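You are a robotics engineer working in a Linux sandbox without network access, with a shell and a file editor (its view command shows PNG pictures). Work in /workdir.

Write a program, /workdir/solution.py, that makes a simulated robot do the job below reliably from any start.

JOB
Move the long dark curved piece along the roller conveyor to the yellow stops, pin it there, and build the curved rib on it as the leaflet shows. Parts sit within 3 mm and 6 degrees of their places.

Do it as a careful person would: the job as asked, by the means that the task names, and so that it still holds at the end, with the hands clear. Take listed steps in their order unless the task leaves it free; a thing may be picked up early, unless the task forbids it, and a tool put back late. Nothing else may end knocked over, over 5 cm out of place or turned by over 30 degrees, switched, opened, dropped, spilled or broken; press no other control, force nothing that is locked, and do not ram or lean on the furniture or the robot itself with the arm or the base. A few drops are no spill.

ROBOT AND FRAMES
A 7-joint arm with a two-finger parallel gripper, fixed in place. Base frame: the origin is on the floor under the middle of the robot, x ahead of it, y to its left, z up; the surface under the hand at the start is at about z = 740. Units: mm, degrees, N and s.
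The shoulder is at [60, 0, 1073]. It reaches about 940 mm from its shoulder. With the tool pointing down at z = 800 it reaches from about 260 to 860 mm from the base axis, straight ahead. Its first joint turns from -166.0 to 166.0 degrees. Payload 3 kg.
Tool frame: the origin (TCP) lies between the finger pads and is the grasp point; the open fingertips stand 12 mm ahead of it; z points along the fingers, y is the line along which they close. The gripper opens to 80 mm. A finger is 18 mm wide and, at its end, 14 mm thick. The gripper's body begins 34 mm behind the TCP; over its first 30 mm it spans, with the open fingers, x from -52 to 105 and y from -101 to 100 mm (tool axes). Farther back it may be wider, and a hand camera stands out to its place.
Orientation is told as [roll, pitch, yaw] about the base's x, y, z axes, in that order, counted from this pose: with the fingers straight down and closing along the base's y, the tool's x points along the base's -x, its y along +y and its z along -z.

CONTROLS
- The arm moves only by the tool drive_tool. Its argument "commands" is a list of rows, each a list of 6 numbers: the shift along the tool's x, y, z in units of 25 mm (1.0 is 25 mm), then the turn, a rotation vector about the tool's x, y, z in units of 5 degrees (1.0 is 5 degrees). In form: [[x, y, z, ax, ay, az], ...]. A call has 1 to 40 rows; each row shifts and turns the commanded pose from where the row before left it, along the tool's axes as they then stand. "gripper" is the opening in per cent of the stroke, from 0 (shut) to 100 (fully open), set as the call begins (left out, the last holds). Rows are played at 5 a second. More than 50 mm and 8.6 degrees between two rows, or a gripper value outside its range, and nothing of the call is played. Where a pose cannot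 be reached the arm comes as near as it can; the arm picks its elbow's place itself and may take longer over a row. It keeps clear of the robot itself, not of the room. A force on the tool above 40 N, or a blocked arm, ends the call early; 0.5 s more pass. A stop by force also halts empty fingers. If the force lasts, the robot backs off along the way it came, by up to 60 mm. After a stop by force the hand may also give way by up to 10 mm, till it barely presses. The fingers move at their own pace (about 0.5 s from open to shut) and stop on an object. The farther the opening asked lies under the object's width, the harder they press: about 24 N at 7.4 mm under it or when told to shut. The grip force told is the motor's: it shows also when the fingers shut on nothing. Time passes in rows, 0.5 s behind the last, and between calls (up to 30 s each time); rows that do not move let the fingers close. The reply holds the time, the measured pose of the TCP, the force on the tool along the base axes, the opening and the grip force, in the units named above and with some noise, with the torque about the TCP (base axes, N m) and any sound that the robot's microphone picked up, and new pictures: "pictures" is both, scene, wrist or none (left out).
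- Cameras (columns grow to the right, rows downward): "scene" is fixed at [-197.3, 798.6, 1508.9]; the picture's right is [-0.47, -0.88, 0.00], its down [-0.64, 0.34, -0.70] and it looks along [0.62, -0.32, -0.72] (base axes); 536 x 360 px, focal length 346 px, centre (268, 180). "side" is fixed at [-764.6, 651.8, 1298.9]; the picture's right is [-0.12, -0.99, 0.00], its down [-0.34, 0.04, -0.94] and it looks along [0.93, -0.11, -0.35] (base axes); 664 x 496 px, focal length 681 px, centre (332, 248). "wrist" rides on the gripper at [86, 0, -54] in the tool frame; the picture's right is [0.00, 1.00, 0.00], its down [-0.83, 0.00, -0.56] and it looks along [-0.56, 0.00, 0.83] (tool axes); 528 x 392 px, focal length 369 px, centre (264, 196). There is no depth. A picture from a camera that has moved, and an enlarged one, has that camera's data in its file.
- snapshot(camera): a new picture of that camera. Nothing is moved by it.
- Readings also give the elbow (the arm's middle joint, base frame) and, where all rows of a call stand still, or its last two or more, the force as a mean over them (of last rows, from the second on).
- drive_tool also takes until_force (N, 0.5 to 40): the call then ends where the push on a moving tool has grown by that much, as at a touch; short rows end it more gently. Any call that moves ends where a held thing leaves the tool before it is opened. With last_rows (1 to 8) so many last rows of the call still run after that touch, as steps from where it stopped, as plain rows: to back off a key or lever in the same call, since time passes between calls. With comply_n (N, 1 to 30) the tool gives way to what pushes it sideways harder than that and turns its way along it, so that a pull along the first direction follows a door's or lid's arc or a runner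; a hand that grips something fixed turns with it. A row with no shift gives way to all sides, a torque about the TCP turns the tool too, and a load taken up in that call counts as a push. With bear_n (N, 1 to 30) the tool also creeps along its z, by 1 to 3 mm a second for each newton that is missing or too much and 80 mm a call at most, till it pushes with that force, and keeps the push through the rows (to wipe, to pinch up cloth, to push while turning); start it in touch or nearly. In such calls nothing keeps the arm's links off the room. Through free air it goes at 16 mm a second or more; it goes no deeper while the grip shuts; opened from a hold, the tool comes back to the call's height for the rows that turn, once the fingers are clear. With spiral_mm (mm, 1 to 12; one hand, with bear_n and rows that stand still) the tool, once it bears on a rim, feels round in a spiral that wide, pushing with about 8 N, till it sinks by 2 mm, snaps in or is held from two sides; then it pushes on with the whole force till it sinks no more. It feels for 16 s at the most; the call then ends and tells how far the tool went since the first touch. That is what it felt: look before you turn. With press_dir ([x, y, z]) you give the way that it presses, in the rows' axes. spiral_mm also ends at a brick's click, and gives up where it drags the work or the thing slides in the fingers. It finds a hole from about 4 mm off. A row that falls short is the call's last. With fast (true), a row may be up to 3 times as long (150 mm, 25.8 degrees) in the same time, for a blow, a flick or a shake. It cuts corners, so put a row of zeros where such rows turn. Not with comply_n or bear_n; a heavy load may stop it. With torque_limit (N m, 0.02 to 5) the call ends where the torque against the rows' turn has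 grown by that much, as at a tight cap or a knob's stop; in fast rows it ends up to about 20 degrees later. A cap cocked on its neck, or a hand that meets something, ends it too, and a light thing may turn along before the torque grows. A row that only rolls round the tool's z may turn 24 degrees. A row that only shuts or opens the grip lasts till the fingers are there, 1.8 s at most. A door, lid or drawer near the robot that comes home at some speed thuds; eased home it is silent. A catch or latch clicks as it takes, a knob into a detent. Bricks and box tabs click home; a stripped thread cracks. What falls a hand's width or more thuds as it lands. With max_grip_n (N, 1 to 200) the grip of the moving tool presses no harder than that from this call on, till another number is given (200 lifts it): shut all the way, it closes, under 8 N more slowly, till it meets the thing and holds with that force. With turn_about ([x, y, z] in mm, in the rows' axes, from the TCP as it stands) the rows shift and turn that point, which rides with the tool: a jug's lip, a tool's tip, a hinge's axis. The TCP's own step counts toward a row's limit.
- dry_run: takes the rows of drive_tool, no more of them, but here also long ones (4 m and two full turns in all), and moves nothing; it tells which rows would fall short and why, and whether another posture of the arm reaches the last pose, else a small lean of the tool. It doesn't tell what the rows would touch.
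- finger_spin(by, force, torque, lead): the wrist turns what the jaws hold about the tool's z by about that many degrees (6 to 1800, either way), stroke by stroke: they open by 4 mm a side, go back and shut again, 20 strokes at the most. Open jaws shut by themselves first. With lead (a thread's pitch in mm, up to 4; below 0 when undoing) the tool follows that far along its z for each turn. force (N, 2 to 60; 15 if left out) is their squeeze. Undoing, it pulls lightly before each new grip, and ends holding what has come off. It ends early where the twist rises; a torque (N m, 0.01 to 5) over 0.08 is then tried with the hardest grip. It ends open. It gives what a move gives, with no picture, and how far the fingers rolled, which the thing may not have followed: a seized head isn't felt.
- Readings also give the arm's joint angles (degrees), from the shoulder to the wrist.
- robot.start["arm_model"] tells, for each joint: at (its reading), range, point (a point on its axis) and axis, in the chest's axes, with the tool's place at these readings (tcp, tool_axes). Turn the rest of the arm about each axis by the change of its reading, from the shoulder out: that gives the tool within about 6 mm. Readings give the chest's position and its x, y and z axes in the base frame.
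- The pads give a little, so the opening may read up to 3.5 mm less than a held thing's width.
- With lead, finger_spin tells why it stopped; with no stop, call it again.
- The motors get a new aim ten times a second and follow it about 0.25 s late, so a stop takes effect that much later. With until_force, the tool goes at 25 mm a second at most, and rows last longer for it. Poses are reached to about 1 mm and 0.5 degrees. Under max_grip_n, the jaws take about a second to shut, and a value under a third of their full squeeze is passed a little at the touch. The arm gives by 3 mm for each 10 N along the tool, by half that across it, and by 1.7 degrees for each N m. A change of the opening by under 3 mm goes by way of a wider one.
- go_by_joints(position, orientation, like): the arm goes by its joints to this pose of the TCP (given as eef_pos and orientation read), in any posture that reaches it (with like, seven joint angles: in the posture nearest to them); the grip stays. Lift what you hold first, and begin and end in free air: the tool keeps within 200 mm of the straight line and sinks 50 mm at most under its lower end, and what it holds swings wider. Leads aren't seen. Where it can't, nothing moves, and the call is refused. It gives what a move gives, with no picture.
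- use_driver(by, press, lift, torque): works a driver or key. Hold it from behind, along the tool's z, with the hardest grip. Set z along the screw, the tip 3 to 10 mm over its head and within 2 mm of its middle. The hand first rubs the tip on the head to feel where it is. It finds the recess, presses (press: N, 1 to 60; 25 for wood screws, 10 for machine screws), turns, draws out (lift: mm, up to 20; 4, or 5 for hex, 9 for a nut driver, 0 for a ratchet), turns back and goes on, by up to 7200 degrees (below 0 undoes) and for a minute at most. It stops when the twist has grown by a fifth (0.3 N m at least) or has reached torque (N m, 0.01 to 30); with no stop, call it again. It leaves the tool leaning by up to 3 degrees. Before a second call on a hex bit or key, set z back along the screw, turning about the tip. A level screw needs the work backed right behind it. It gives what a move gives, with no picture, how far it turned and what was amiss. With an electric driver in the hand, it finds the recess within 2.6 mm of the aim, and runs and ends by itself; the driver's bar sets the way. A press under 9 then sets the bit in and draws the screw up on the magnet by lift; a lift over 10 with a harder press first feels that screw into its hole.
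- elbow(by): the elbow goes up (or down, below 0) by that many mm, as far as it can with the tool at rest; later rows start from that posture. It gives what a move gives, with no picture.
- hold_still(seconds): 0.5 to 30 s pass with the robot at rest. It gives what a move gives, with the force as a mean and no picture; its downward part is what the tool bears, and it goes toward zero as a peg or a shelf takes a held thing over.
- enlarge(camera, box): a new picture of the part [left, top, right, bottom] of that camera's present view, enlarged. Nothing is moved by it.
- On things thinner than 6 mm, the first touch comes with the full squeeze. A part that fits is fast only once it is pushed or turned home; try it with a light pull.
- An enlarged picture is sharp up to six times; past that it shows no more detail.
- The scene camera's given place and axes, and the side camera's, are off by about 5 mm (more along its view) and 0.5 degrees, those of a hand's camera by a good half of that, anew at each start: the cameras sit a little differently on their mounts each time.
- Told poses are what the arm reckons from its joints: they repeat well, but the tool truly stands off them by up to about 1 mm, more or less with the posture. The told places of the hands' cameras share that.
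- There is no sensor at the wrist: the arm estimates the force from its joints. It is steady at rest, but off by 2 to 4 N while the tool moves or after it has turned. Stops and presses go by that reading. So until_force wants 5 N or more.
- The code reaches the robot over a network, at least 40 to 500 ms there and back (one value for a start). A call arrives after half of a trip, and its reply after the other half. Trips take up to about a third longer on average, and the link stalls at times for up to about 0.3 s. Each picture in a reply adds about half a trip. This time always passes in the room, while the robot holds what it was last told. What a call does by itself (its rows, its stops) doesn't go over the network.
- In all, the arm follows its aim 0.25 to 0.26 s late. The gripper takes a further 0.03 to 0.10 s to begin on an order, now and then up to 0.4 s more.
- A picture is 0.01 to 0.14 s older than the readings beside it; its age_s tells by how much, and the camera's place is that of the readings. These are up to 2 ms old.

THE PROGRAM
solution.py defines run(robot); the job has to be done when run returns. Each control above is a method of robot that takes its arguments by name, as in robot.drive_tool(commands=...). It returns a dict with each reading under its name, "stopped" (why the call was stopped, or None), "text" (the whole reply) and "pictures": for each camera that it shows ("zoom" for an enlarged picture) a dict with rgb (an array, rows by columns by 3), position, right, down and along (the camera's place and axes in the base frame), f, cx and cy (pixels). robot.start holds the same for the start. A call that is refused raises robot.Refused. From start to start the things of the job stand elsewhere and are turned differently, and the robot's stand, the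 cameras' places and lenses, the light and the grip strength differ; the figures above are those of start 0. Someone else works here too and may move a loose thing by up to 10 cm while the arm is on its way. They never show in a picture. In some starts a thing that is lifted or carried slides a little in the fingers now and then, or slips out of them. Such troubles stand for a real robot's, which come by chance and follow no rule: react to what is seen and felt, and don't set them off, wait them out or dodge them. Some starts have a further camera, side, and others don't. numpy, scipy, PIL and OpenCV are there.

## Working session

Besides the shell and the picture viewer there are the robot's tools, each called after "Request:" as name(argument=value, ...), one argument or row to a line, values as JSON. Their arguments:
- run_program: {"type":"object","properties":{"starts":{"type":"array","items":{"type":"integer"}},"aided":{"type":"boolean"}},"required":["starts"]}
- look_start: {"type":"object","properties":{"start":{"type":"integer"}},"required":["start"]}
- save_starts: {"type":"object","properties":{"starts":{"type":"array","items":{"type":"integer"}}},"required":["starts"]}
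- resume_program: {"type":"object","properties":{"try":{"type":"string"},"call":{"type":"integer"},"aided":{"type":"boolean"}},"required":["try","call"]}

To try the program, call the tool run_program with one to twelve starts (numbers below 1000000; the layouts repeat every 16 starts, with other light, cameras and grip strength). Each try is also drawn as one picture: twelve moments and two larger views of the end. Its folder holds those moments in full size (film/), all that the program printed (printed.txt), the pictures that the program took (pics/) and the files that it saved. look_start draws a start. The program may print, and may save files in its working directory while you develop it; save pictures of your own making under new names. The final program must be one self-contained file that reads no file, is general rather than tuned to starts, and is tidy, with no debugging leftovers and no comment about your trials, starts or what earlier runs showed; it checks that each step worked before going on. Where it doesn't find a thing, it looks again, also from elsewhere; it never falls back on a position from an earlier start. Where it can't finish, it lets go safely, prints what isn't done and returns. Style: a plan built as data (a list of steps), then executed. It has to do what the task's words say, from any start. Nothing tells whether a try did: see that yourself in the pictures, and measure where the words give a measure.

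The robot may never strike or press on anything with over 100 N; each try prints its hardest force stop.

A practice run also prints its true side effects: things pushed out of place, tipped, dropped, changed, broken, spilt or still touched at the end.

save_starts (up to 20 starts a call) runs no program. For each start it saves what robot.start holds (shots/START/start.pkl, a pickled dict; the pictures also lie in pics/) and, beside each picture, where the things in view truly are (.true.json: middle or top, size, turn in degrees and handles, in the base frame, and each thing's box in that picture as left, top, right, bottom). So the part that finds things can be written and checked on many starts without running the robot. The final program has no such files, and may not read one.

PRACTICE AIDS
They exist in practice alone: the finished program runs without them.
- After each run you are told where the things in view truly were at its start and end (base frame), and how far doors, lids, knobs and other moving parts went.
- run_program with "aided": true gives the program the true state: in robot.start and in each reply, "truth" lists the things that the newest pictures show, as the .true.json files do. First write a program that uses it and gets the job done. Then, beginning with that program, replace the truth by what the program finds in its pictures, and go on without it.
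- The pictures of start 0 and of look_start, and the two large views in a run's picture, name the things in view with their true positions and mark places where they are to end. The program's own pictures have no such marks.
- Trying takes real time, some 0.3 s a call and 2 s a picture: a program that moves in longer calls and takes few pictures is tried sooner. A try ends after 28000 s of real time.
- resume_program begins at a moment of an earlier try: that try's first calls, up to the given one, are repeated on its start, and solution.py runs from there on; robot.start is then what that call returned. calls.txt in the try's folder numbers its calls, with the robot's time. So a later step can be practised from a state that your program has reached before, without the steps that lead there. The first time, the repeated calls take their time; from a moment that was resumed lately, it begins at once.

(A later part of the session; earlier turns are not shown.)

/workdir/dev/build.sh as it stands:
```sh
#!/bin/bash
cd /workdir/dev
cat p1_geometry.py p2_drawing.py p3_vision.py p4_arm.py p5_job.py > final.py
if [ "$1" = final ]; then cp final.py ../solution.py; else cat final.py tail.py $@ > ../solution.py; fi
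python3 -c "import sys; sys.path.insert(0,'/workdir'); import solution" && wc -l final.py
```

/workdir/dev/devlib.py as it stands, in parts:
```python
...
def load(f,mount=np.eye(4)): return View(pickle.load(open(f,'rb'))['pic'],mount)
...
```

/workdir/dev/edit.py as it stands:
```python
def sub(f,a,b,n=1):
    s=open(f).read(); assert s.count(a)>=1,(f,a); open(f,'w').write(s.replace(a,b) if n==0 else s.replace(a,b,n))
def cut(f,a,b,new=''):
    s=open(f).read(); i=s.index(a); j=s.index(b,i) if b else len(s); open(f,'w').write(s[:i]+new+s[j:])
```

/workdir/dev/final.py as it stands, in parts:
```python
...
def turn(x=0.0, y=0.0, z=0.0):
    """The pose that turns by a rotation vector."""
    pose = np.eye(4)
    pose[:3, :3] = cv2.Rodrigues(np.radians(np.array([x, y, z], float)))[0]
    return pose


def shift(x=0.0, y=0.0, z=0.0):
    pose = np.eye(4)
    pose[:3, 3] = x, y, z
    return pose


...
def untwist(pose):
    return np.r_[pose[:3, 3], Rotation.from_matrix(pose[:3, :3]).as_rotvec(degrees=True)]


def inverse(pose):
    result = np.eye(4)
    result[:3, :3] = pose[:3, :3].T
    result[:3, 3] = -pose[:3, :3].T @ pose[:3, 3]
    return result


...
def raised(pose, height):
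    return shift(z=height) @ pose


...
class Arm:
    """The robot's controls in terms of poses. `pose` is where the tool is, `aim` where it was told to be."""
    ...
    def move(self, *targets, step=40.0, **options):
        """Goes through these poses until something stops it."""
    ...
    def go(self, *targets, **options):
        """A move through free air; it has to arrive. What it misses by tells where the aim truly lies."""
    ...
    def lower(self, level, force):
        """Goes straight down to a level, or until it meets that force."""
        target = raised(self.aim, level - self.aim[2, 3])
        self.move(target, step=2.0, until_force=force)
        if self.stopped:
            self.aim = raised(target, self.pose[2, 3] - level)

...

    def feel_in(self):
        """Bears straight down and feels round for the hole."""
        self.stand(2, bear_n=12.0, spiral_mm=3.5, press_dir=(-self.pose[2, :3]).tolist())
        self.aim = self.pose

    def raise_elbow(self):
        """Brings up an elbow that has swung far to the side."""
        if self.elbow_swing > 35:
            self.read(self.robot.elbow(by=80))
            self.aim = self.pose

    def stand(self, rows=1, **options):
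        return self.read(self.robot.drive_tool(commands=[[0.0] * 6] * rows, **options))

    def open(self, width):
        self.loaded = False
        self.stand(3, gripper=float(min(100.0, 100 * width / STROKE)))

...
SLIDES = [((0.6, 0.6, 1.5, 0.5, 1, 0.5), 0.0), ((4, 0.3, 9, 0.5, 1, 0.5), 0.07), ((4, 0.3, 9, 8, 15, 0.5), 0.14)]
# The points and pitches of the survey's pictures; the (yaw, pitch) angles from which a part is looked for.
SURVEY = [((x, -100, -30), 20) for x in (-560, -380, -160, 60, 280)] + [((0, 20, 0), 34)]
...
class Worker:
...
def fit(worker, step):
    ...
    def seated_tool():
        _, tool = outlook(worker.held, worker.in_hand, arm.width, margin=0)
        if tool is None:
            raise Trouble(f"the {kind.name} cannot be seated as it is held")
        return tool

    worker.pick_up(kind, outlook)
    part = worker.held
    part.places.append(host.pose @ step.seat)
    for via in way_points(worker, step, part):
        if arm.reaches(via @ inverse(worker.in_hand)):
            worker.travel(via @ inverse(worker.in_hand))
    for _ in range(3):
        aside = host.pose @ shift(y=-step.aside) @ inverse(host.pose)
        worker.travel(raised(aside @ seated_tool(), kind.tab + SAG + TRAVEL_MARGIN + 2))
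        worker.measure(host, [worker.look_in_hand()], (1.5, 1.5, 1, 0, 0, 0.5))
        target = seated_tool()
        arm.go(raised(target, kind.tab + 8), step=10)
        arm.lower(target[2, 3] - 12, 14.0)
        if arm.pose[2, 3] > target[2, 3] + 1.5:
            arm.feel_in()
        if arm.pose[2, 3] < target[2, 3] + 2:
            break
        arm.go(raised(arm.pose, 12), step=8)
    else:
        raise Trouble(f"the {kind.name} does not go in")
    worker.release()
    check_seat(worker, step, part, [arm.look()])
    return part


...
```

```bash
cd /workdir; cat > solution.py <<'E'
def run(robot):
    s = robot.start
    print({k: s[k] for k in ("eef_pos", "orientation", "force", "width", "stopped")})
    print(s["text"][-400:] if "truth" not in s["text"] else "")
    r = robot.drive_tool(commands=[[0] * 6] * 2, pictures="both")
    seen = {}
    for rr in (r, robot.snapshot(camera="side")):
        for t in rr.get("truth") or []:
            if any(k in t["name"] for k in ("web", "strip", "long", "pin")):
                seen[(t["name"], tuple(t["centre"]))] = {k: v for k, v in t.items() if k in ("name", "centre", "turn", "tilt", "yaw")}
    for t in seen.values():
        print(t)
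    print(list((r.get("truth") or [{}])[0].keys()))
E
```

```text
(no output)
```

Request:
resume_program(
  try="035_start53",
  call=242,
  aided=true,
)

```text
start 53: the program ran to its end; ended at 457 s after 2 calls; force stops 0; side effects: rib cover is still touched; picture: runs/037_start53/film.png
truly, at the start (base frame, mm): long dark curved piece middle [363.0, 624.0, 792.0], turned -45.0 degrees; short curved strip middle [261.0, 525.0, 756.0], turned -47.0 degrees; web plate middle [368.0, 395.0, 771.0], turned 45.0 degrees; web plate middle [401.0, 363.0, 771.0], turned 45.0 degrees; web plate middle [433.0, 330.0, 771.0], turned 45.0 degrees; web plate middle [466.0, 298.0, 771.0], turned 45.0 degrees; fixing lug middle [526.0, 238.0, 764.0], turned 45.0 degrees; lifting eye middle [559.0, 205.0, 773.0], turned 45.0 degrees; fixing lug middle [591.0, 173.0, 764.0], turned 45.0 degrees; locating pin middle [422.0, 231.0, 764.0], turned -94.0 degrees; locating pin middle [565.0, 325.0, 768.0], turned 176.0 degrees
truly, at the end (base frame, mm): long dark curved piece middle [676.0, 328.0, 792.0], turned -45.0 degrees; short curved strip middle [684.0, 335.0, 847.0], turned -45.0 degrees; web plate middle [748.0, 265.0, 816.0], turned 33.0 degrees; web plate middle [709.0, 316.0, 816.0], turned 41.0 degrees; web plate middle [664.0, 361.0, 816.0], turned 49.0 degrees; web plate middle [613.0, 400.0, 816.0], turned -123.0 degrees; fixing lug middle [526.0, 238.0, 764.0], turned 45.0 degrees; lifting eye middle [559.0, 205.0, 773.0], turned 45.0 degrees; fixing lug middle [591.0, 173.0, 764.0], turned 45.0 degrees; locating pin middle [776.0, 213.0, 800.0], turned -114.0 degrees; locating pin middle [560.0, 429.0, 800.0], turned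 -162.0 degrees; conveyor roller middle [520.0, 484.0, 776.0], turned to 1418.3 degrees (shut 0.0, open 360.0); conveyor roller middle [491.0, 513.0, 776.0], turned to 699.8 degrees (shut 0.0, open 360.0); curved rib leaflet middle [682.0, 644.0, 873.0], turned -48.0 degrees; conveyor roller middle [463.0, 541.0, 776.0], turned to 714.8 degrees (shut 0.0, open 360.0); conveyor roller middle [435.0, 569.0, 776.0], turned to 765.1 degrees (shut 0.0, open 360.0)
truly, parts that move: conveyor roller turns from 0 (shut) to 360 (open) degrees: 0 at the start, 0 to 1418.3 on the way, 1418.3 at the end; conveyor roller turns from 0 (shut) to 360 (open) degrees: 0 at the start, 0 to 699.8 on the way, 699.8 at the end; conveyor roller turns from 0 (shut) to 360 (open) degrees: 0 at the start, 0 to 714.8 on the way, 714.8 at the end; conveyor roller turns from 0 (shut) to 360 (open) degrees: 0 at the start, 0 to 0 on the way, 0 at the end; conveyor roller turns from 0 (shut) to 360 (open) degrees: -0 at the start, -0 to 765.1 on the way, 765.1 at the end; conveyor roller turns from 0 (shut) to 360 (open) degrees: -0 at the start, -0 to -0 on the way, -0 at the end; conveyor roller turns from 0 (shut) to 360 (open) degrees: -0 at the start, -0 to -0 on the way, -0 at the end; conveyor roller turns from 0 (shut) to 360 (open) degrees: -0 at the start, -0 to 431.7 on the way, 431.7 at the end
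{'eef_pos': [688.4, 341.6, 847.2], 'orientation': [0.0, 0.1, 134.9], 'force': [0.5, -0.9, -2.4], 'width': 33.7, 'stopped': "stopped in row 9: the force on the tool changed by as much as was asked; the commanded pose now lies on the row's line, as far along as the tool got"}
 42.8
joint angles: [11.2, 47.3, 22.0, 85.0, -20.7, 51.8, -95.2]
elbow: [333.1, 85.2, 1230.9]
joints allow a turn about the tool's z of: [240.0, -130.0]
chest position: [0.0, 0.0, 1073.0]
chest axes: [[1.0, 0.0, 0.0], [0.0, 1.0, 0.0], [0.0, 0.0, 1.0]]
stopped in row 9: the force on the tool changed by as much as was asked; the commanded pose now lies on the row's line, as far along as the tool got
{'name': 'long dark curved piece', 'centre': [676.0, 328.0, 792.0], 'yaw': -45.0, 'tilt': 0}
{'name': 'short curved strip', 'centre': [684.0, 335.0, 847.0], 'yaw': -45.0, 'tilt': 0}
{'name': 'web plate', 'centre': [748.0, 265.0, 816.0], 'yaw': 33.0, 'tilt': 0}
{'name': 'web plate', 'centre': [709.0, 316.0, 816.0], 'yaw': 41.0, 'tilt': 0}
{'name': 'web plate', 'centre': [664.0, 361.0, 816.0], 'yaw': 49.0, 'tilt': 0}
{'name': 'web plate', 'centre': [613.0, 400.0, 816.0], 'yaw': -123.0, 'tilt': 0}
{'name': 'locating pin', 'centre': [776.0, 213.0, 800.0], 'yaw': -114.0, 'tilt': 0}
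{'name': 'locating pin', 'centre': [560.0, 429.0, 800.0], 'yaw': -162.0, 'tilt': 0}
['name', 'centre', 'size', 'yaw', 'tilt', 'foot_top_z']
```

```bash
cd /workdir/dev; cat final.py > ../solution.py; cat >> ../solution.py <<'E'

def run(robot):
    import pickle
    arm = Arm(robot); base = arm.pose; rng = np.random.default_rng(0); out = []
    for k in range(70):
        d = rng.uniform([-1.6, -1.6, -0.9], [1.6, 1.6, 0.9])
        t = base @ shift(d[0], d[1]) @ turn(z=d[2])
        arm.move(raised(arm.aim, base[2, 3] + 4 - arm.aim[2, 3]), step=4)
        arm.move(raised(t, 4), step=4)
        above = untwist(inverse(base) @ arm.pose)
        arm.lower(base[2, 3] - 16, 14.0)
        out.append(np.r_[d, above[[0, 1, 5]], untwist(inverse(base) @ arm.pose)[[0, 1, 5, 2]]])
    pickle.dump(np.array(out), open("map.pkl", "wb"))
E
```

```text
(no output)
```

Request:
resume_program(
  try="035_start53",
  call=242,
)

```text
start 53: the program ran to its end; ended at 781 s after 210 calls; force stops 0; side effects: rib cover is still touched; picture: runs/038_start53/film.png
truly, at the start (base frame, mm): long dark curved piece middle [363.0, 624.0, 792.0], turned -45.0 degrees; short curved strip middle [261.0, 525.0, 756.0], turned -47.0 degrees; web plate middle [368.0, 395.0, 771.0], turned 45.0 degrees; web plate middle [401.0, 363.0, 771.0], turned 45.0 degrees; web plate middle [433.0, 330.0, 771.0], turned 45.0 degrees; web plate middle [466.0, 298.0, 771.0], turned 45.0 degrees; fixing lug middle [526.0, 238.0, 764.0], turned 45.0 degrees; lifting eye middle [559.0, 205.0, 773.0], turned 45.0 degrees; fixing lug middle [591.0, 173.0, 764.0], turned 45.0 degrees; locating pin middle [422.0, 231.0, 764.0], turned -94.0 degrees; locating pin middle [565.0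, 325.0, 768.0], turned 176.0 degrees
truly, at the end (base frame, mm): long dark curved piece middle [676.0, 328.0, 792.0], turned -45.0 degrees; short curved strip middle [684.0, 337.0, 848.0], turned -46.0 degrees; web plate middle [748.0, 265.0, 816.0], turned 33.0 degrees; web plate middle [710.0, 316.0, 816.0], turned 41.0 degrees; web plate middle [664.0, 362.0, 816.0], turned 49.0 degrees; web plate middle [613.0, 400.0, 816.0], turned -123.0 degrees; fixing lug middle [526.0, 238.0, 764.0], turned 45.0 degrees; lifting eye middle [559.0, 205.0, 773.0], turned 45.0 degrees; fixing lug middle [591.0, 173.0, 764.0], turned 45.0 degrees; locating pin middle [776.0, 213.0, 800.0], turned -114.0 degrees; locating pin middle [560.0, 429.0, 800.0], turned -162.0 degrees; conveyor roller middle [520.0, 484.0, 776.0], turned to 1418.3 degrees (shut 0.0, open 360.0); conveyor roller middle [491.0, 513.0, 776.0], turned to 699.8 degrees (shut 0.0, open 360.0); curved rib leaflet middle [682.0, 644.0, 873.0], turned -48.0 degrees; conveyor roller middle [463.0, 541.0, 776.0], turned to 714.8 degrees (shut 0.0, open 360.0); conveyor roller middle [435.0, 569.0, 776.0], turned to 765.1 degrees (shut 0.0, open 360.0)
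truly, parts that move: conveyor roller turns from 0 (shut) to 360 (open) degrees: 1418.3 at the start, 1418.3 to 1418.3 on the way, 1418.3 at the end; conveyor roller turns from 0 (shut) to 360 (open) degrees: 699.8 at the start, 699.8 to 699.8 on the way, 699.8 at the end; conveyor roller turns from 0 (shut) to 360 (open) degrees: 714.8 at the start, 714.8 to 714.8 on the way, 714.8 at the end; conveyor roller turns from 0 (shut) to 360 (open) degrees: 765.1 at the start, 765.1 to 765.1 on the way, 765.1 at the end
```

```bash
cd /workdir/runs; python3 - <<'E'
import pickle,numpy as np
np.set_printoptions(precision=1,suppress=True,linewidth=200)
M=pickle.load(open('038_start53/map.pkl','rb'))
ok=M[:,9]>4
print(ok.sum(),len(M)); print('IN: asked dx dy yaw | above | end');print(M[ok][np.argsort(M[ok,5])])
print('depth of others',np.sort(M[~ok,9])[[0,-3,-2,-1]])
E
cd /workdir/runs; for r in 032_* 033_* 036_*; do echo -n "$r: "; awk '/^== /{s=$2" "$3} /spiral|felt round|since the first touch|first touch/{printf "%s; ", s}' $r/printed.txt; echo; done; grep -h -o "felt.*\|spiral.*" 03[23]_*/printed.txt | head -8 | cut -c1-200
```

```text
6 70
IN: asked dx dy yaw | above | end
[[-1.   1.4 -0.2 -0.3  1.8 -0.2 -0.4  1.1 -0.1  7.3]
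 [-1.   1.2  0.1 -0.9  1.8  0.3 -0.9  1.1  0.3  7.4]
 [-0.2  1.5 -0.   0.3  1.3  0.3 -0.3  1.   0.2  7.6]
 [-1.3  1.1  0.5 -0.7  1.3  0.6 -0.7  1.3  0.4  7.3]
 [-1.1  1.5  0.7 -1.4  0.9  0.8 -0.6  1.4  0.6  7.7]
 [-1.5  1.   0.7 -1.3  1.9  0.8 -1.3  1.6  0.5  7.3]]
depth of others [-0.3  2.   3.7  3.8]
032_start16: 
032_start21: pin 2; lug 2; lifting eye; 
032_start22: 
032_start25: pin 2; web 3; web 4; 
032_start26: web 3; lug 2; lifting eye; 
032_start28: 
032_start29: 
032_start30: web 2; lug 2; 
033_start33: pin 1; web 2; 
033_start39: web 1; web 3; web 4; short strip; 
033_start40: web 2; web 4; 
033_start41: pin 1; web 2; short strip; lifting eye; 
033_start42: 
033_start43: web 1; web 2; web 4; 
036_start53: pin 2; web 1; web 3; lifting eye; 
```

```bash
cd /workdir/dev; cat final.py > ../solution.py; cat >> ../solution.py <<'E'

def run(robot):
    import pickle
    arm = Arm(robot); base = arm.pose; out = []
    for mode, (mm, bear) in enumerate(((3.5, 12.0), (2.0, 12.0), (2.0, 5.0))):
        rng = np.random.default_rng(1)
        for k in range(16):
            d = rng.uniform([-1.3, -1.5, -0.35], [1.3, 1.5, 0.35])
            t = base @ shift(d[0] - 0.8, d[1] + 1.3) @ turn(z=d[2] + 0.25)
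            arm.move(raised(arm.aim, base[2, 3] + 4 - arm.aim[2, 3]), step=4)
            arm.move(raised(t, 4), step=4)
            arm.lower(base[2, 3] - 16, 14.0)
            first = base[2, 3] - arm.pose[2, 3]; t0 = t1 = 0
            if first < 6:
                t0 = arm.stand()["t"]
                t1 = arm.stand(2, bear_n=bear, spiral_mm=mm, press_dir=(-arm.pose[2, :3]).tolist())["t"]
                arm.aim = arm.pose
            out.append(np.r_[mode, d, first, base[2, 3] - arm.pose[2, 3], t1 - t0])
    pickle.dump(np.array(out), open("map.pkl", "wb"))
E
```

```text
(no output)
```

Request:
resume_program(
  try="035_start53",
  call=242,
)

```text
start 53: the program ran to its end; ended at 1226 s after 218 calls; force stops 0; side effects: rib cover is still touched; picture: runs/039_start53/film.png
truly, at the start (base frame, mm): long dark curved piece middle [363.0, 624.0, 792.0], turned -45.0 degrees; short curved strip middle [261.0, 525.0, 756.0], turned -47.0 degrees; web plate middle [368.0, 395.0, 771.0], turned 45.0 degrees; web plate middle [401.0, 363.0, 771.0], turned 45.0 degrees; web plate middle [433.0, 330.0, 771.0], turned 45.0 degrees; web plate middle [466.0, 298.0, 771.0], turned 45.0 degrees; fixing lug middle [526.0, 238.0, 764.0], turned 45.0 degrees; lifting eye middle [559.0, 205.0, 773.0], turned 45.0 degrees; fixing lug middle [591.0, 173.0, 764.0], turned 45.0 degrees; locating pin middle [422.0, 231.0, 764.0], turned -94.0 degrees; locating pin middle [565.0, 325.0, 768.0], turned 176.0 degrees
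truly, at the end (base frame, mm): long dark curved piece middle [675.0, 329.0, 792.0], turned -45.0 degrees; short curved strip middle [682.0, 335.0, 840.0], turned -45.0 degrees; web plate middle [747.0, 265.0, 816.0], turned 32.0 degrees; web plate middle [709.0, 317.0, 816.0], turned 41.0 degrees; web plate middle [664.0, 362.0, 816.0], turned 49.0 degrees; web plate middle [613.0, 401.0, 816.0], turned -123.0 degrees; fixing lug middle [526.0, 238.0, 764.0], turned 45.0 degrees; lifting eye middle [559.0, 205.0, 773.0], turned 45.0 degrees; fixing lug middle [591.0, 173.0, 764.0], turned 45.0 degrees; locating pin middle [775.0, 213.0, 800.0], turned -117.0 degrees; locating pin middle [560.0, 430.0, 800.0], turned -162.0 degrees; conveyor roller middle [520.0, 484.0, 776.0], turned to 1418.3 degrees (shut 0.0, open 360.0); conveyor roller middle [491.0, 513.0, 776.0], turned to 699.8 degrees (shut 0.0, open 360.0); curved rib leaflet middle [682.0, 644.0, 873.0], turned -48.0 degrees; conveyor roller middle [463.0, 541.0, 776.0], turned to 714.8 degrees (shut 0.0, open 360.0); conveyor roller middle [435.0, 569.0, 776.0], turned to 765.1 degrees (shut 0.0, open 360.0)
truly, parts that move: conveyor roller turns from 0 (shut) to 360 (open) degrees: 1418.3 at the start, 1418.3 to 1418.3 on the way, 1418.3 at the end; conveyor roller turns from 0 (shut) to 360 (open) degrees: 699.8 at the start, 699.8 to 699.8 on the way, 699.8 at the end; conveyor roller turns from 0 (shut) to 360 (open) degrees: 714.8 at the start, 714.8 to 714.8 on the way, 714.8 at the end; conveyor roller turns from 0 (shut) to 360 (open) degrees: 765.1 at the start, 765.1 to 765.1 on the way, 765.1 at the end
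```

```bash
cd /workdir/runs; python3 - <<'E'
import pickle,numpy as np
np.set_printoptions(precision=1,suppress=True,linewidth=200)
M=pickle.load(open('039_start53/map.pkl','rb')).reshape(3,16,-1)
print(np.hstack([M[0,:,1:4]]+[M[k,:,4:] for k in range(3)])); print((M[:,:,5]>6).sum(1))
E
```

```text
[[ 0.   1.4 -0.2  3.9  6.3 17.8  2.3  7.7 17.9  0.9  7.2  5.1]
 [ 1.2 -0.6 -0.1 -0.1  0.  17.3  1.   3.8 17.3  0.1  0.3 17.3]
 [ 0.9 -0.3  0.   0.2  3.9 17.3  1.6  1.5 17.3  0.3  7.5  9.7]
 [-1.2  0.8  0.   7.6  7.6  0.   7.6  7.6  0.   7.5  7.5  0. ]
 [-0.4  0.9 -0.1  7.4  7.4  0.   7.5  7.5  0.   7.6  7.6  0. ]
 [-0.1 -1.1 -0.1  0.3  1.9 17.1  0.1  3.9 17.4  0.   0.2 17.3]
 [-0.8 -0.7  0.2  0.6  0.2 17.4  0.4  7.2 16.9  3.7  7.5 17.1]
 [-0.6 -0.   0.3  0.1 -0.1 17.3  0.7  7.7  3.1  0.1  7.4  7.1]
 [ 1.2  0.7  0.   0.   2.2 17.4  0.2  7.7  5.   2.4  7.  17.5]
 [-0.6 -1.   0.3  0.8  3.6 17.3  0.4  0.5 17.3  0.1  7.4 13.7]
 [ 0.  -1.2  0.1  1.2  7.6  9.3  0.2  0.2 17.3 -0.2 -0.3 17.1]
 [ 0.7  0.3  0.3  0.1  7.7 17.9  0.3  0.1 17.3  0.2  5.7 17.1]
 [-1.2  0.1 -0.   7.7  7.7  0.   0.7  7.7  2.8  7.7  7.7  0. ]
 [-1.1  0.4  0.2  7.7  7.7  0.   7.8  7.8  0.   7.7  7.7  0. ]
 [ 0.2 -0.7  0.2  0.3  7.5  4.3  0.4  7.6  4.5  0.   7.6  4.3]
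 [ 0.   0.   0.2  1.7  7.7 17.4  2.1  7.5 17.7  0.8  7.5  3. ]]
[ 9 10 12]
```

```bash
cd /workdir/dev; cat final.py > ../solution.py; cat >> ../solution.py <<'E'

def run(robot):
    import pickle
    arm = Arm(robot); base = arm.pose; out = []
    for mode, (mm, bear) in enumerate(((3.5, 5.0), (2.5, 5.0), (2.5, 3.0))):
        rng = np.random.default_rng(2)
        for k in range(16):
            d = rng.uniform([-1.8, -1.8, -0.35], [1.8, 1.8, 0.35])
            t = base @ shift(d[0] - 1.2, d[1] + 1.5) @ turn(z=d[2] + 0.25)
            arm.move(raised(arm.aim, base[2, 3] + 4 - arm.aim[2, 3]), step=4)
            arm.move(raised(t, 4), step=4)
            arm.lower(base[2, 3] - 16, 14.0)
            first = second = base[2, 3] - arm.pose[2, 3]
            if first < 6:
                arm.stand(2, bear_n=bear, spiral_mm=mm, press_dir=(-arm.pose[2, :3]).tolist())
                arm.aim = arm.pose
                second = base[2, 3] - arm.pose[2, 3]
                arm.lower(base[2, 3] - 16, 14.0)
            out.append(np.r_[mode, d, first, second, base[2, 3] - arm.pose[2, 3]])
    pickle.dump(np.array(out), open("map.pkl", "wb"))
E
```

```text
(no output)
```

Request:
resume_program(
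  try="035_start53",
  call=242,
)

```text
start 53: the program ran to its end; ended at 1153 s after 206 calls; force stops 0; side effects: rib cover is still touched; picture: runs/040_start53/film.png
truly, at the start (base frame, mm): long dark curved piece middle [363.0, 624.0, 792.0], turned -45.0 degrees; short curved strip middle [261.0, 525.0, 756.0], turned -47.0 degrees; web plate middle [368.0, 395.0, 771.0], turned 45.0 degrees; web plate middle [401.0, 363.0, 771.0], turned 45.0 degrees; web plate middle [433.0, 330.0, 771.0], turned 45.0 degrees; web plate middle [466.0, 298.0, 771.0], turned 45.0 degrees; fixing lug middle [526.0, 238.0, 764.0], turned 45.0 degrees; lifting eye middle [559.0, 205.0, 773.0], turned 45.0 degrees; fixing lug middle [591.0, 173.0, 764.0], turned 45.0 degrees; locating pin middle [422.0, 231.0, 764.0], turned -94.0 degrees; locating pin middle [565.0, 325.0, 768.0], turned 176.0 degrees
truly, at the end (base frame, mm): long dark curved piece middle [675.0, 329.0, 792.0], turned -45.0 degrees; short curved strip middle [682.0, 335.0, 840.0], turned -45.0 degrees; web plate middle [747.0, 266.0, 816.0], turned 33.0 degrees; web plate middle [709.0, 317.0, 816.0], turned 41.0 degrees; web plate middle [664.0, 362.0, 816.0], turned 49.0 degrees; web plate middle [613.0, 400.0, 816.0], turned -123.0 degrees; fixing lug middle [526.0, 238.0, 764.0], turned 45.0 degrees; lifting eye middle [559.0, 205.0, 773.0], turned 45.0 degrees; fixing lug middle [591.0, 173.0, 764.0], turned 45.0 degrees; locating pin middle [776.0, 213.0, 800.0], turned -115.0 degrees; locating pin middle [560.0, 429.0, 800.0], turned -162.0 degrees; conveyor roller middle [520.0, 484.0, 776.0], turned to 1418.3 degrees (shut 0.0, open 360.0); conveyor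 roller middle [491.0, 513.0, 776.0], turned to 699.8 degrees (shut 0.0, open 360.0); curved rib leaflet middle [682.0, 644.0, 873.0], turned -48.0 degrees; conveyor roller middle [463.0, 541.0, 776.0], turned to 714.8 degrees (shut 0.0, open 360.0); conveyor roller middle [435.0, 569.0, 776.0], turned to 765.1 degrees (shut 0.0, open 360.0)
truly, parts that move: conveyor roller turns from 0 (shut) to 360 (open) degrees: 1418.3 at the start, 1418.3 to 1418.3 on the way, 1418.3 at the end; conveyor roller turns from 0 (shut) to 360 (open) degrees: 699.8 at the start, 699.8 to 699.8 on the way, 699.8 at the end; conveyor roller turns from 0 (shut) to 360 (open) degrees: 714.8 at the start, 714.8 to 714.8 on the way, 714.8 at the end; conveyor roller turns from 0 (shut) to 360 (open) degrees: 765.1 at the start, 765.1 to 765.1 on the way, 765.1 at the end
```

```bash
cd /workdir/runs; python3 - <<'E'
import pickle,numpy as np
np.set_printoptions(precision=1,suppress=True,linewidth=200)
M=pickle.load(open('040_start53/map.pkl','rb')).reshape(3,16,-1)
print(np.hstack([M[0,:,1:4]]+[M[k,:,4:] for k in range(3)])); print((M[:,:,4:]>6).sum(1))
E
```

```text
[[-0.9 -0.7  0.2  7.3  7.3  7.3  1.5  7.4  7.8  0.1  7.5  7.7]
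 [-1.5  0.4  0.2  7.3  7.3  7.3  1.3  7.7  7.7  7.6  7.6  7.6]
 [-1.1 -1.6 -0.2  0.2 -0.2 -0.3  0.   7.2  7.8  0.2  7.6  7.6]
 [ 0.6  0.2 -0.2  7.5  7.5  7.5  0.1  0.2  0.2  0.7  7.4  7.5]
 [-0.2  0.6 -0.1  7.3  7.3  7.3  7.5  7.5  7.5  7.7  7.7  7.7]
 [ 0.5  1.7  0.1  3.5  6.3  7.6  7.5  7.5  7.5  7.6  7.6  7.6]
 [-0.4 -1.1 -0.1  4.1  6.5  7.4  0.2  7.5  7.5  0.4  0.2  0.1]
 [ 0.   1.4  0.2  1.6  7.5  7.6  1.   7.1  7.3  7.5  7.5  7.5]
 [-0.7  1.5 -0.   7.6  7.6  7.6  7.8  7.8  7.8  7.6  7.6  7.6]
 [ 0.7 -1.4 -0.3 -0.1  0.1  0.1  0.9  7.6  7.6  0.1  0.1  0.1]
 [-1.1  1.4  0.1  3.3  2.8  3.9  3.6  7.1  7.5  0.9  7.5  7.5]
 [ 1.3  0.5 -0.1 -0.1  0.  -0.1  0.   3.5  3.3  1.1  7.2  7.2]
 [ 0.1  0.3  0.3  0.2  1.3  1.9  3.6  5.6  7.5  2.8  6.8  7.4]
 [-0.2  1.4  0.1  7.7  7.7  7.7  0.4  0.1  0.   7.6  7.6  7.6]
 [ 1.2 -0.   0.1  0.1 -0.2  0.   0.   0.2  0.1  0.3  2.1  7.6]
 [-0.6  0.1 -0.2  7.6  7.6  7.6  0.5  7.8  7.8  7.6  7.6  7.6]]
[[ 7 10 10]
 [ 3 11 12]
 [ 7 13 14]]
```

```bash
cd /workdir/dev; python3 - <<'E'
from edit import *
cut('p4_arm.py','    def feel_in(self):','    def raise_elbow','''    def seat(self, level, spiral, force):
        """Presses down, feeling round for the hole with that spiral and force; tells whether the level is reached."""
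        self.lower(level - 12, 14.0)
        if self.pose[2, 3] > level + 1.5:
            self.stand(2, bear_n=force, spiral_mm=spiral, press_dir=(-self.pose[2, :3]).tolist())
            self.aim = self.pose
        if self.pose[2, 3] > level + 1.5:
            self.lower(level - 12, 20.0 - force)
        return self.pose[2, 3] < level + 2

''')
sub('p5_job.py','''    for _ in range(3):
        aside =''','''    for across, spiral, force in SEATINGS:
        aside =''')
sub('p5_job.py','''        target = seated_tool()
        arm.go(raised(target, kind.tab + 8), step=10)
        arm.lower(target[2, 3] - 12, 14.0)
        if arm.pose[2, 3] > target[2, 3] + 1.5:
            arm.feel_in()
        if arm.pose[2, 3] < target[2, 3] + 2:
            break
''','''        target = host.pose @ shift(y=across) @ inverse(host.pose) @ seated_tool()
        arm.go(raised(target, kind.tab + 8), step=10)
        if arm.seat(target[2, 3], spiral, force):
            break
''')
sub('p5_job.py','''# The points and pitches''','''# Attempts to seat a part: how far the aim is moved across the rib, and the spiral's width and force.
SEATINGS = [(0.0, 3.5, 12.0), (0.0, 2.5, 3.0), (1.0, 2.5, 3.0), (-1.0, 2.5, 3.0)]
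# The points and pitches''')
E
cat > x_bias.py <<'E'

# development only: the first attempt misses
SEATINGS[0] = (4.5, 1.0, 12.0)
SEATINGS[1] = (1.5, 2.5, 3.0)
_seat = Arm.seat
def _st(self, level, spiral, force):
    ok = _seat(self, level, spiral, force); print("   FORCED seat", spiral, force, ok, round(self.pose[2, 3] - level, 1)); return ok
Arm.seat = _st
E
./build.sh x_bias.py; awk 'length>120' final.py
```

```text
1643 final.py
```

Request:
run_program(
  starts=[53,9],
)

```text
start 53: the program ran to its end; ended at 931 s after 381 calls; force stops 0; side effects: none; picture: runs/041_start53/film.png
truly, at the start (base frame, mm): long dark curved piece middle [363.0, 624.0, 792.0], turned -45.0 degrees; short curved strip middle [261.0, 525.0, 756.0], turned -47.0 degrees; web plate middle [368.0, 395.0, 771.0], turned 45.0 degrees; web plate middle [401.0, 363.0, 771.0], turned 45.0 degrees; web plate middle [433.0, 330.0, 771.0], turned 45.0 degrees; web plate middle [466.0, 298.0, 771.0], turned 45.0 degrees; fixing lug middle [526.0, 238.0, 764.0], turned 45.0 degrees; lifting eye middle [559.0, 205.0, 773.0], turned 45.0 degrees; fixing lug middle [591.0, 173.0, 764.0], turned 45.0 degrees; locating pin middle [422.0, 231.0, 764.0], turned -94.0 degrees; locating pin middle [565.0, 325.0, 768.0], turned 176.0 degrees
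truly, at the end (base frame, mm): long dark curved piece middle [675.0, 328.0, 792.0], turned -45.0 degrees; short curved strip middle [682.0, 335.0, 840.0], turned -45.0 degrees; web plate middle [747.0, 265.0, 816.0], turned 33.0 degrees; web plate middle [708.0, 317.0, 816.0], turned 41.0 degrees; web plate middle [663.0, 362.0, 816.0], turned 49.0 degrees; web plate middle [612.0, 400.0, 816.0], turned -123.0 degrees; fixing lug middle [729.0, 292.0, 857.0], turned 126.0 degrees; lifting eye middle [687.0, 340.0, 866.0], turned 135.0 degrees; fixing lug middle [639.0, 382.0, 857.0], turned 143.0 degrees; locating pin middle [776.0, 213.0, 800.0], turned -105.0 degrees; locating pin middle [560.0, 430.0, 800.0], turned -162.0 degrees; conveyor roller middle [520.0, 484.0, 776.0], turned to 1442.8 degrees (shut 0.0, open 360.0); conveyor roller middle [491.0, 513.0, 776.0], turned to 747.3 degrees (shut 0.0, open 360.0); conveyor roller middle [463.0, 541.0, 776.0], turned to 748.1 degrees (shut 0.0, open 360.0); curved rib leaflet middle [682.0, 644.0, 873.0], turned -48.0 degrees
truly, parts that move: conveyor roller turns from 0 (shut) to 360 (open) degrees: 0 at the start, 0 to 1442.8 on the way, 1442.8 at the end; conveyor roller turns from 0 (shut) to 360 (open) degrees: 0 at the start, 0 to 747.3 on the way, 747.3 at the end; conveyor roller turns from 0 (shut) to 360 (open) degrees: 0 at the start, 0 to 748.1 on the way, 748.1 at the end; conveyor roller turns from 0 (shut) to 360 (open) degrees: 0 at the start, 0 to 0 on the way, 0 at the end; conveyor roller turns from 0 (shut) to 360 (open) degrees: -0 at the start, -0.7 to 777.1 on the way, 777.1 at the end; conveyor roller turns from 0 (shut) to 360 (open) degrees: -0 at the start, -0 to -0 on the way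, -0 at the end; conveyor roller turns from 0 (shut) to 360 (open) degrees: -0 at the start, -0 to -0 on the way, -0 at the end; conveyor roller turns from 0 (shut) to 360 (open) degrees: -0 at the start, -0 to 438.4 on the way, 438.4 at the end
t#198 EYE_SHAPE v[79, 80, 81] sup 0.94 at [ 1.08 27.63 55.86  0.28 -0.27  0.04] moved [ 0.79  0.35 -0.46  0.01 -0.4   0.44]
The rib is built.
.                                                                                                                                                                                                                                                                                                                                                                                                                                                                                                                                                                                                                                                                                                                                                                                                                                                                                                                                                                                                                                                                                                                                                                                                                                                                                                                                                                                                                                                                                                                                                                                                                                                                                                                                                                                                                                                                                                                                                                                                                                                                                           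                                                                                                                                                                                                                                                                                                 .
SLIPS [] TROUBLES [] LEFT [] cpu 75 calls 326 views 82

start 9: the program ran to its end; ended at 811 s after 361 calls; force stops 0; side effects: none; picture: runs/041_start9/film.png
truly, at the start (base frame, mm): long dark curved piece middle [433.0, 695.0, 792.0], turned -45.0 degrees; short curved strip middle [311.0, 634.0, 756.0], turned -39.0 degrees; web plate middle [439.0, 466.0, 771.0], turned 45.0 degrees; web plate middle [472.0, 433.0, 771.0], turned 45.0 degrees; web plate middle [504.0, 401.0, 771.0], turned 45.0 degrees; web plate middle [537.0, 368.0, 771.0], turned 45.0 degrees; fixing lug middle [597.0, 308.0, 764.0], turned 45.0 degrees; lifting eye middle [629.0, 276.0, 773.0], turned 45.0 degrees; fixing lug middle [662.0, 243.0, 764.0], turned 45.0 degrees; locating pin middle [586.0, 447.0, 768.0], turned -127.0 degrees; locating pin middle [701.0, 92.0, 764.0], turned -97.0 degrees
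truly, at the end (base frame, mm): long dark curved piece middle [746.0, 400.0, 792.0], turned -45.0 degrees; short curved strip middle [752.0, 406.0, 840.0], turned -45.0 degrees; web plate middle [682.0, 471.0, 816.0], turned -123.0 degrees; web plate middle [734.0, 433.0, 816.0], turned 49.0 degrees; web plate middle [779.0, 388.0, 816.0], turned 41.0 degrees; web plate middle [817.0, 337.0, 816.0], turned 33.0 degrees; fixing lug middle [800.0, 363.0, 857.0], turned -53.0 degrees; lifting eye middle [758.0, 411.0, 866.0], turned 135.0 degrees; fixing lug middle [709.0, 453.0, 857.0], turned 143.0 degrees; locating pin middle [630.0, 500.0, 800.0], turned -106.0 degrees; locating pin middle [846.0, 284.0, 800.0], turned -102.0 degrees; conveyor roller middle [591.0, 555.0, 776.0], turned to 1454.7 degrees (shut 0.0, open 360.0); conveyor roller middle [562.0, 583.0, 776.0], turned to 823.0 degrees (shut 0.0, open 360.0); conveyor roller middle [534.0, 612.0, 776.0], turned to 808.5 degrees (shut 0.0, open 360.0); curved rib leaflet middle [853.0, 709.0, 873.0], turned -46.0 degrees
truly, parts that move: conveyor roller turns from 0 (shut) to 360 (open) degrees: 0 at the start, 0 to 1454.7 on the way, 1454.7 at the end; conveyor roller turns from 0 (shut) to 360 (open) degrees: 0 at the start, -0.6 to 823 on the way, 823 at the end; conveyor roller turns from 0 (shut) to 360 (open) degrees: 0 at the start, -0.3 to 808.5 on the way, 808.5 at the end; conveyor roller turns from 0 (shut) to 360 (open) degrees: 0 at the start, 0 to 0 on the way, 0 at the end; conveyor roller turns from 0 (shut) to 360 (open) degrees: -0 at the start, -0.2 to 800.2 on the way, 800.2 at the end; conveyor roller turns from 0 (shut) to 360 (open) degrees: -0 at the start, -0.1 to 814.6 on the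 way, 814.6 at the end; conveyor roller turns from 0 (shut) to 360 (open) degrees: -0 at the start, -0 to 292 on the way, 292 at the end; conveyor roller turns from 0 (shut) to 360 (open) degrees: -0 at the start, -0 to -0 on the way, -0 at the end
t#171 EYE_SHAPE v[69, 70, 71] sup 0.88 at [ 0.16 28.35 55.76  0.43 -0.33  0.31] moved [ 0.36  0.11 -0.17  0.07 -0.53  0.47]
The rib is built.
.                                                                                                                                                                                                                                                                                                                                                                                                                                                                                                                                                                                                                                                                                                                                                                                                                                                                                                                                                                                                                                                                                                                                                                                                                                                                                                                                                                                                                                                                                                                                                                                                                                                                                                                                                                                                                                                                                                                                                                                                                                                                                        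                                                                                                                                                                                                                                                                                                    .
SLIPS [] TROUBLES [] LEFT [] cpu 66 calls 292 views 72
```

```bash
cd /workdir/runs; for r in 041_*; do echo $r; awk '/^== /{printf "\n%s %s:",$2,$3} /FORCED seat/{printf " %s(%s)",$5,$6} /^!!/{printf " %s",$0}' $r/printed.txt | grep "True\|False\|!!"; done
```

```text
041_start53
pin 1: False(19.4) True(-0.3)
pin 2: False(19.9) True(-0.2)
web 1: False(7.8) True(0.4)
web 2: False(7.4) True(-0.1)
web 3: False(7.7) True(-0.1)
web 4: False(7.9) True(0.1)
short strip: False(7.6) False(7.8) False(7.6) True(0.5)
lug 1: False(7.6) True(-0.1)
lug 2: False(7.2) True(-0.3)
lifting eye: False(7.2) True(0.1)
041_start9
pin 1: False(19.9) True(0.1)
pin 2: False(19.8) True(0.9)
web 1: False(7.2) True(-0.3)
web 2: False(7.3) True(-0.1)
web 3: False(7.1) True(-0.3)
web 4: False(7.2) True(0.1)
short strip: False(7.5) True(0.8)
lug 1: False(7.6) True(-0.1)
lug 2: False(7.3) True(-0.4)
lifting eye: False(7.7) True(0.1)
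```

```bash
cd /workdir/dev; mkdir -p old5; cp p*.py old5/; ./build.sh final; cmp final.py ../solution.py && md5sum ../solution.py; grep -c "development\|FORCED" ../solution.py; grep -n "SEATINGS\|def seat\|feel_in" ../solution.py; ls /workdir/runs | sed 's/.*start//' | sort -nu | tr '\n' ' '
```

```text
1643 final.py
55cb19ae94eb1a2c20990d6f7b46bfd5  ../solution.py
0
966:    def seat(self, level, spiral, force):
1004:SEATINGS = [(0.0, 3.5, 12.0), (0.0, 2.5, 3.0), (1.0, 2.5, 3.0), (-1.0, 2.5, 3.0)]
1542:    def seated_tool():
1554:    for across, spiral, force in SEATINGS:
0 1 2 3 4 5 6 7 8 9 10 11 12 13 14 15 16 21 22 25 26 28 29 30 33 39 40 41 42 43 50 51 52 53 54 55 56 57 
```

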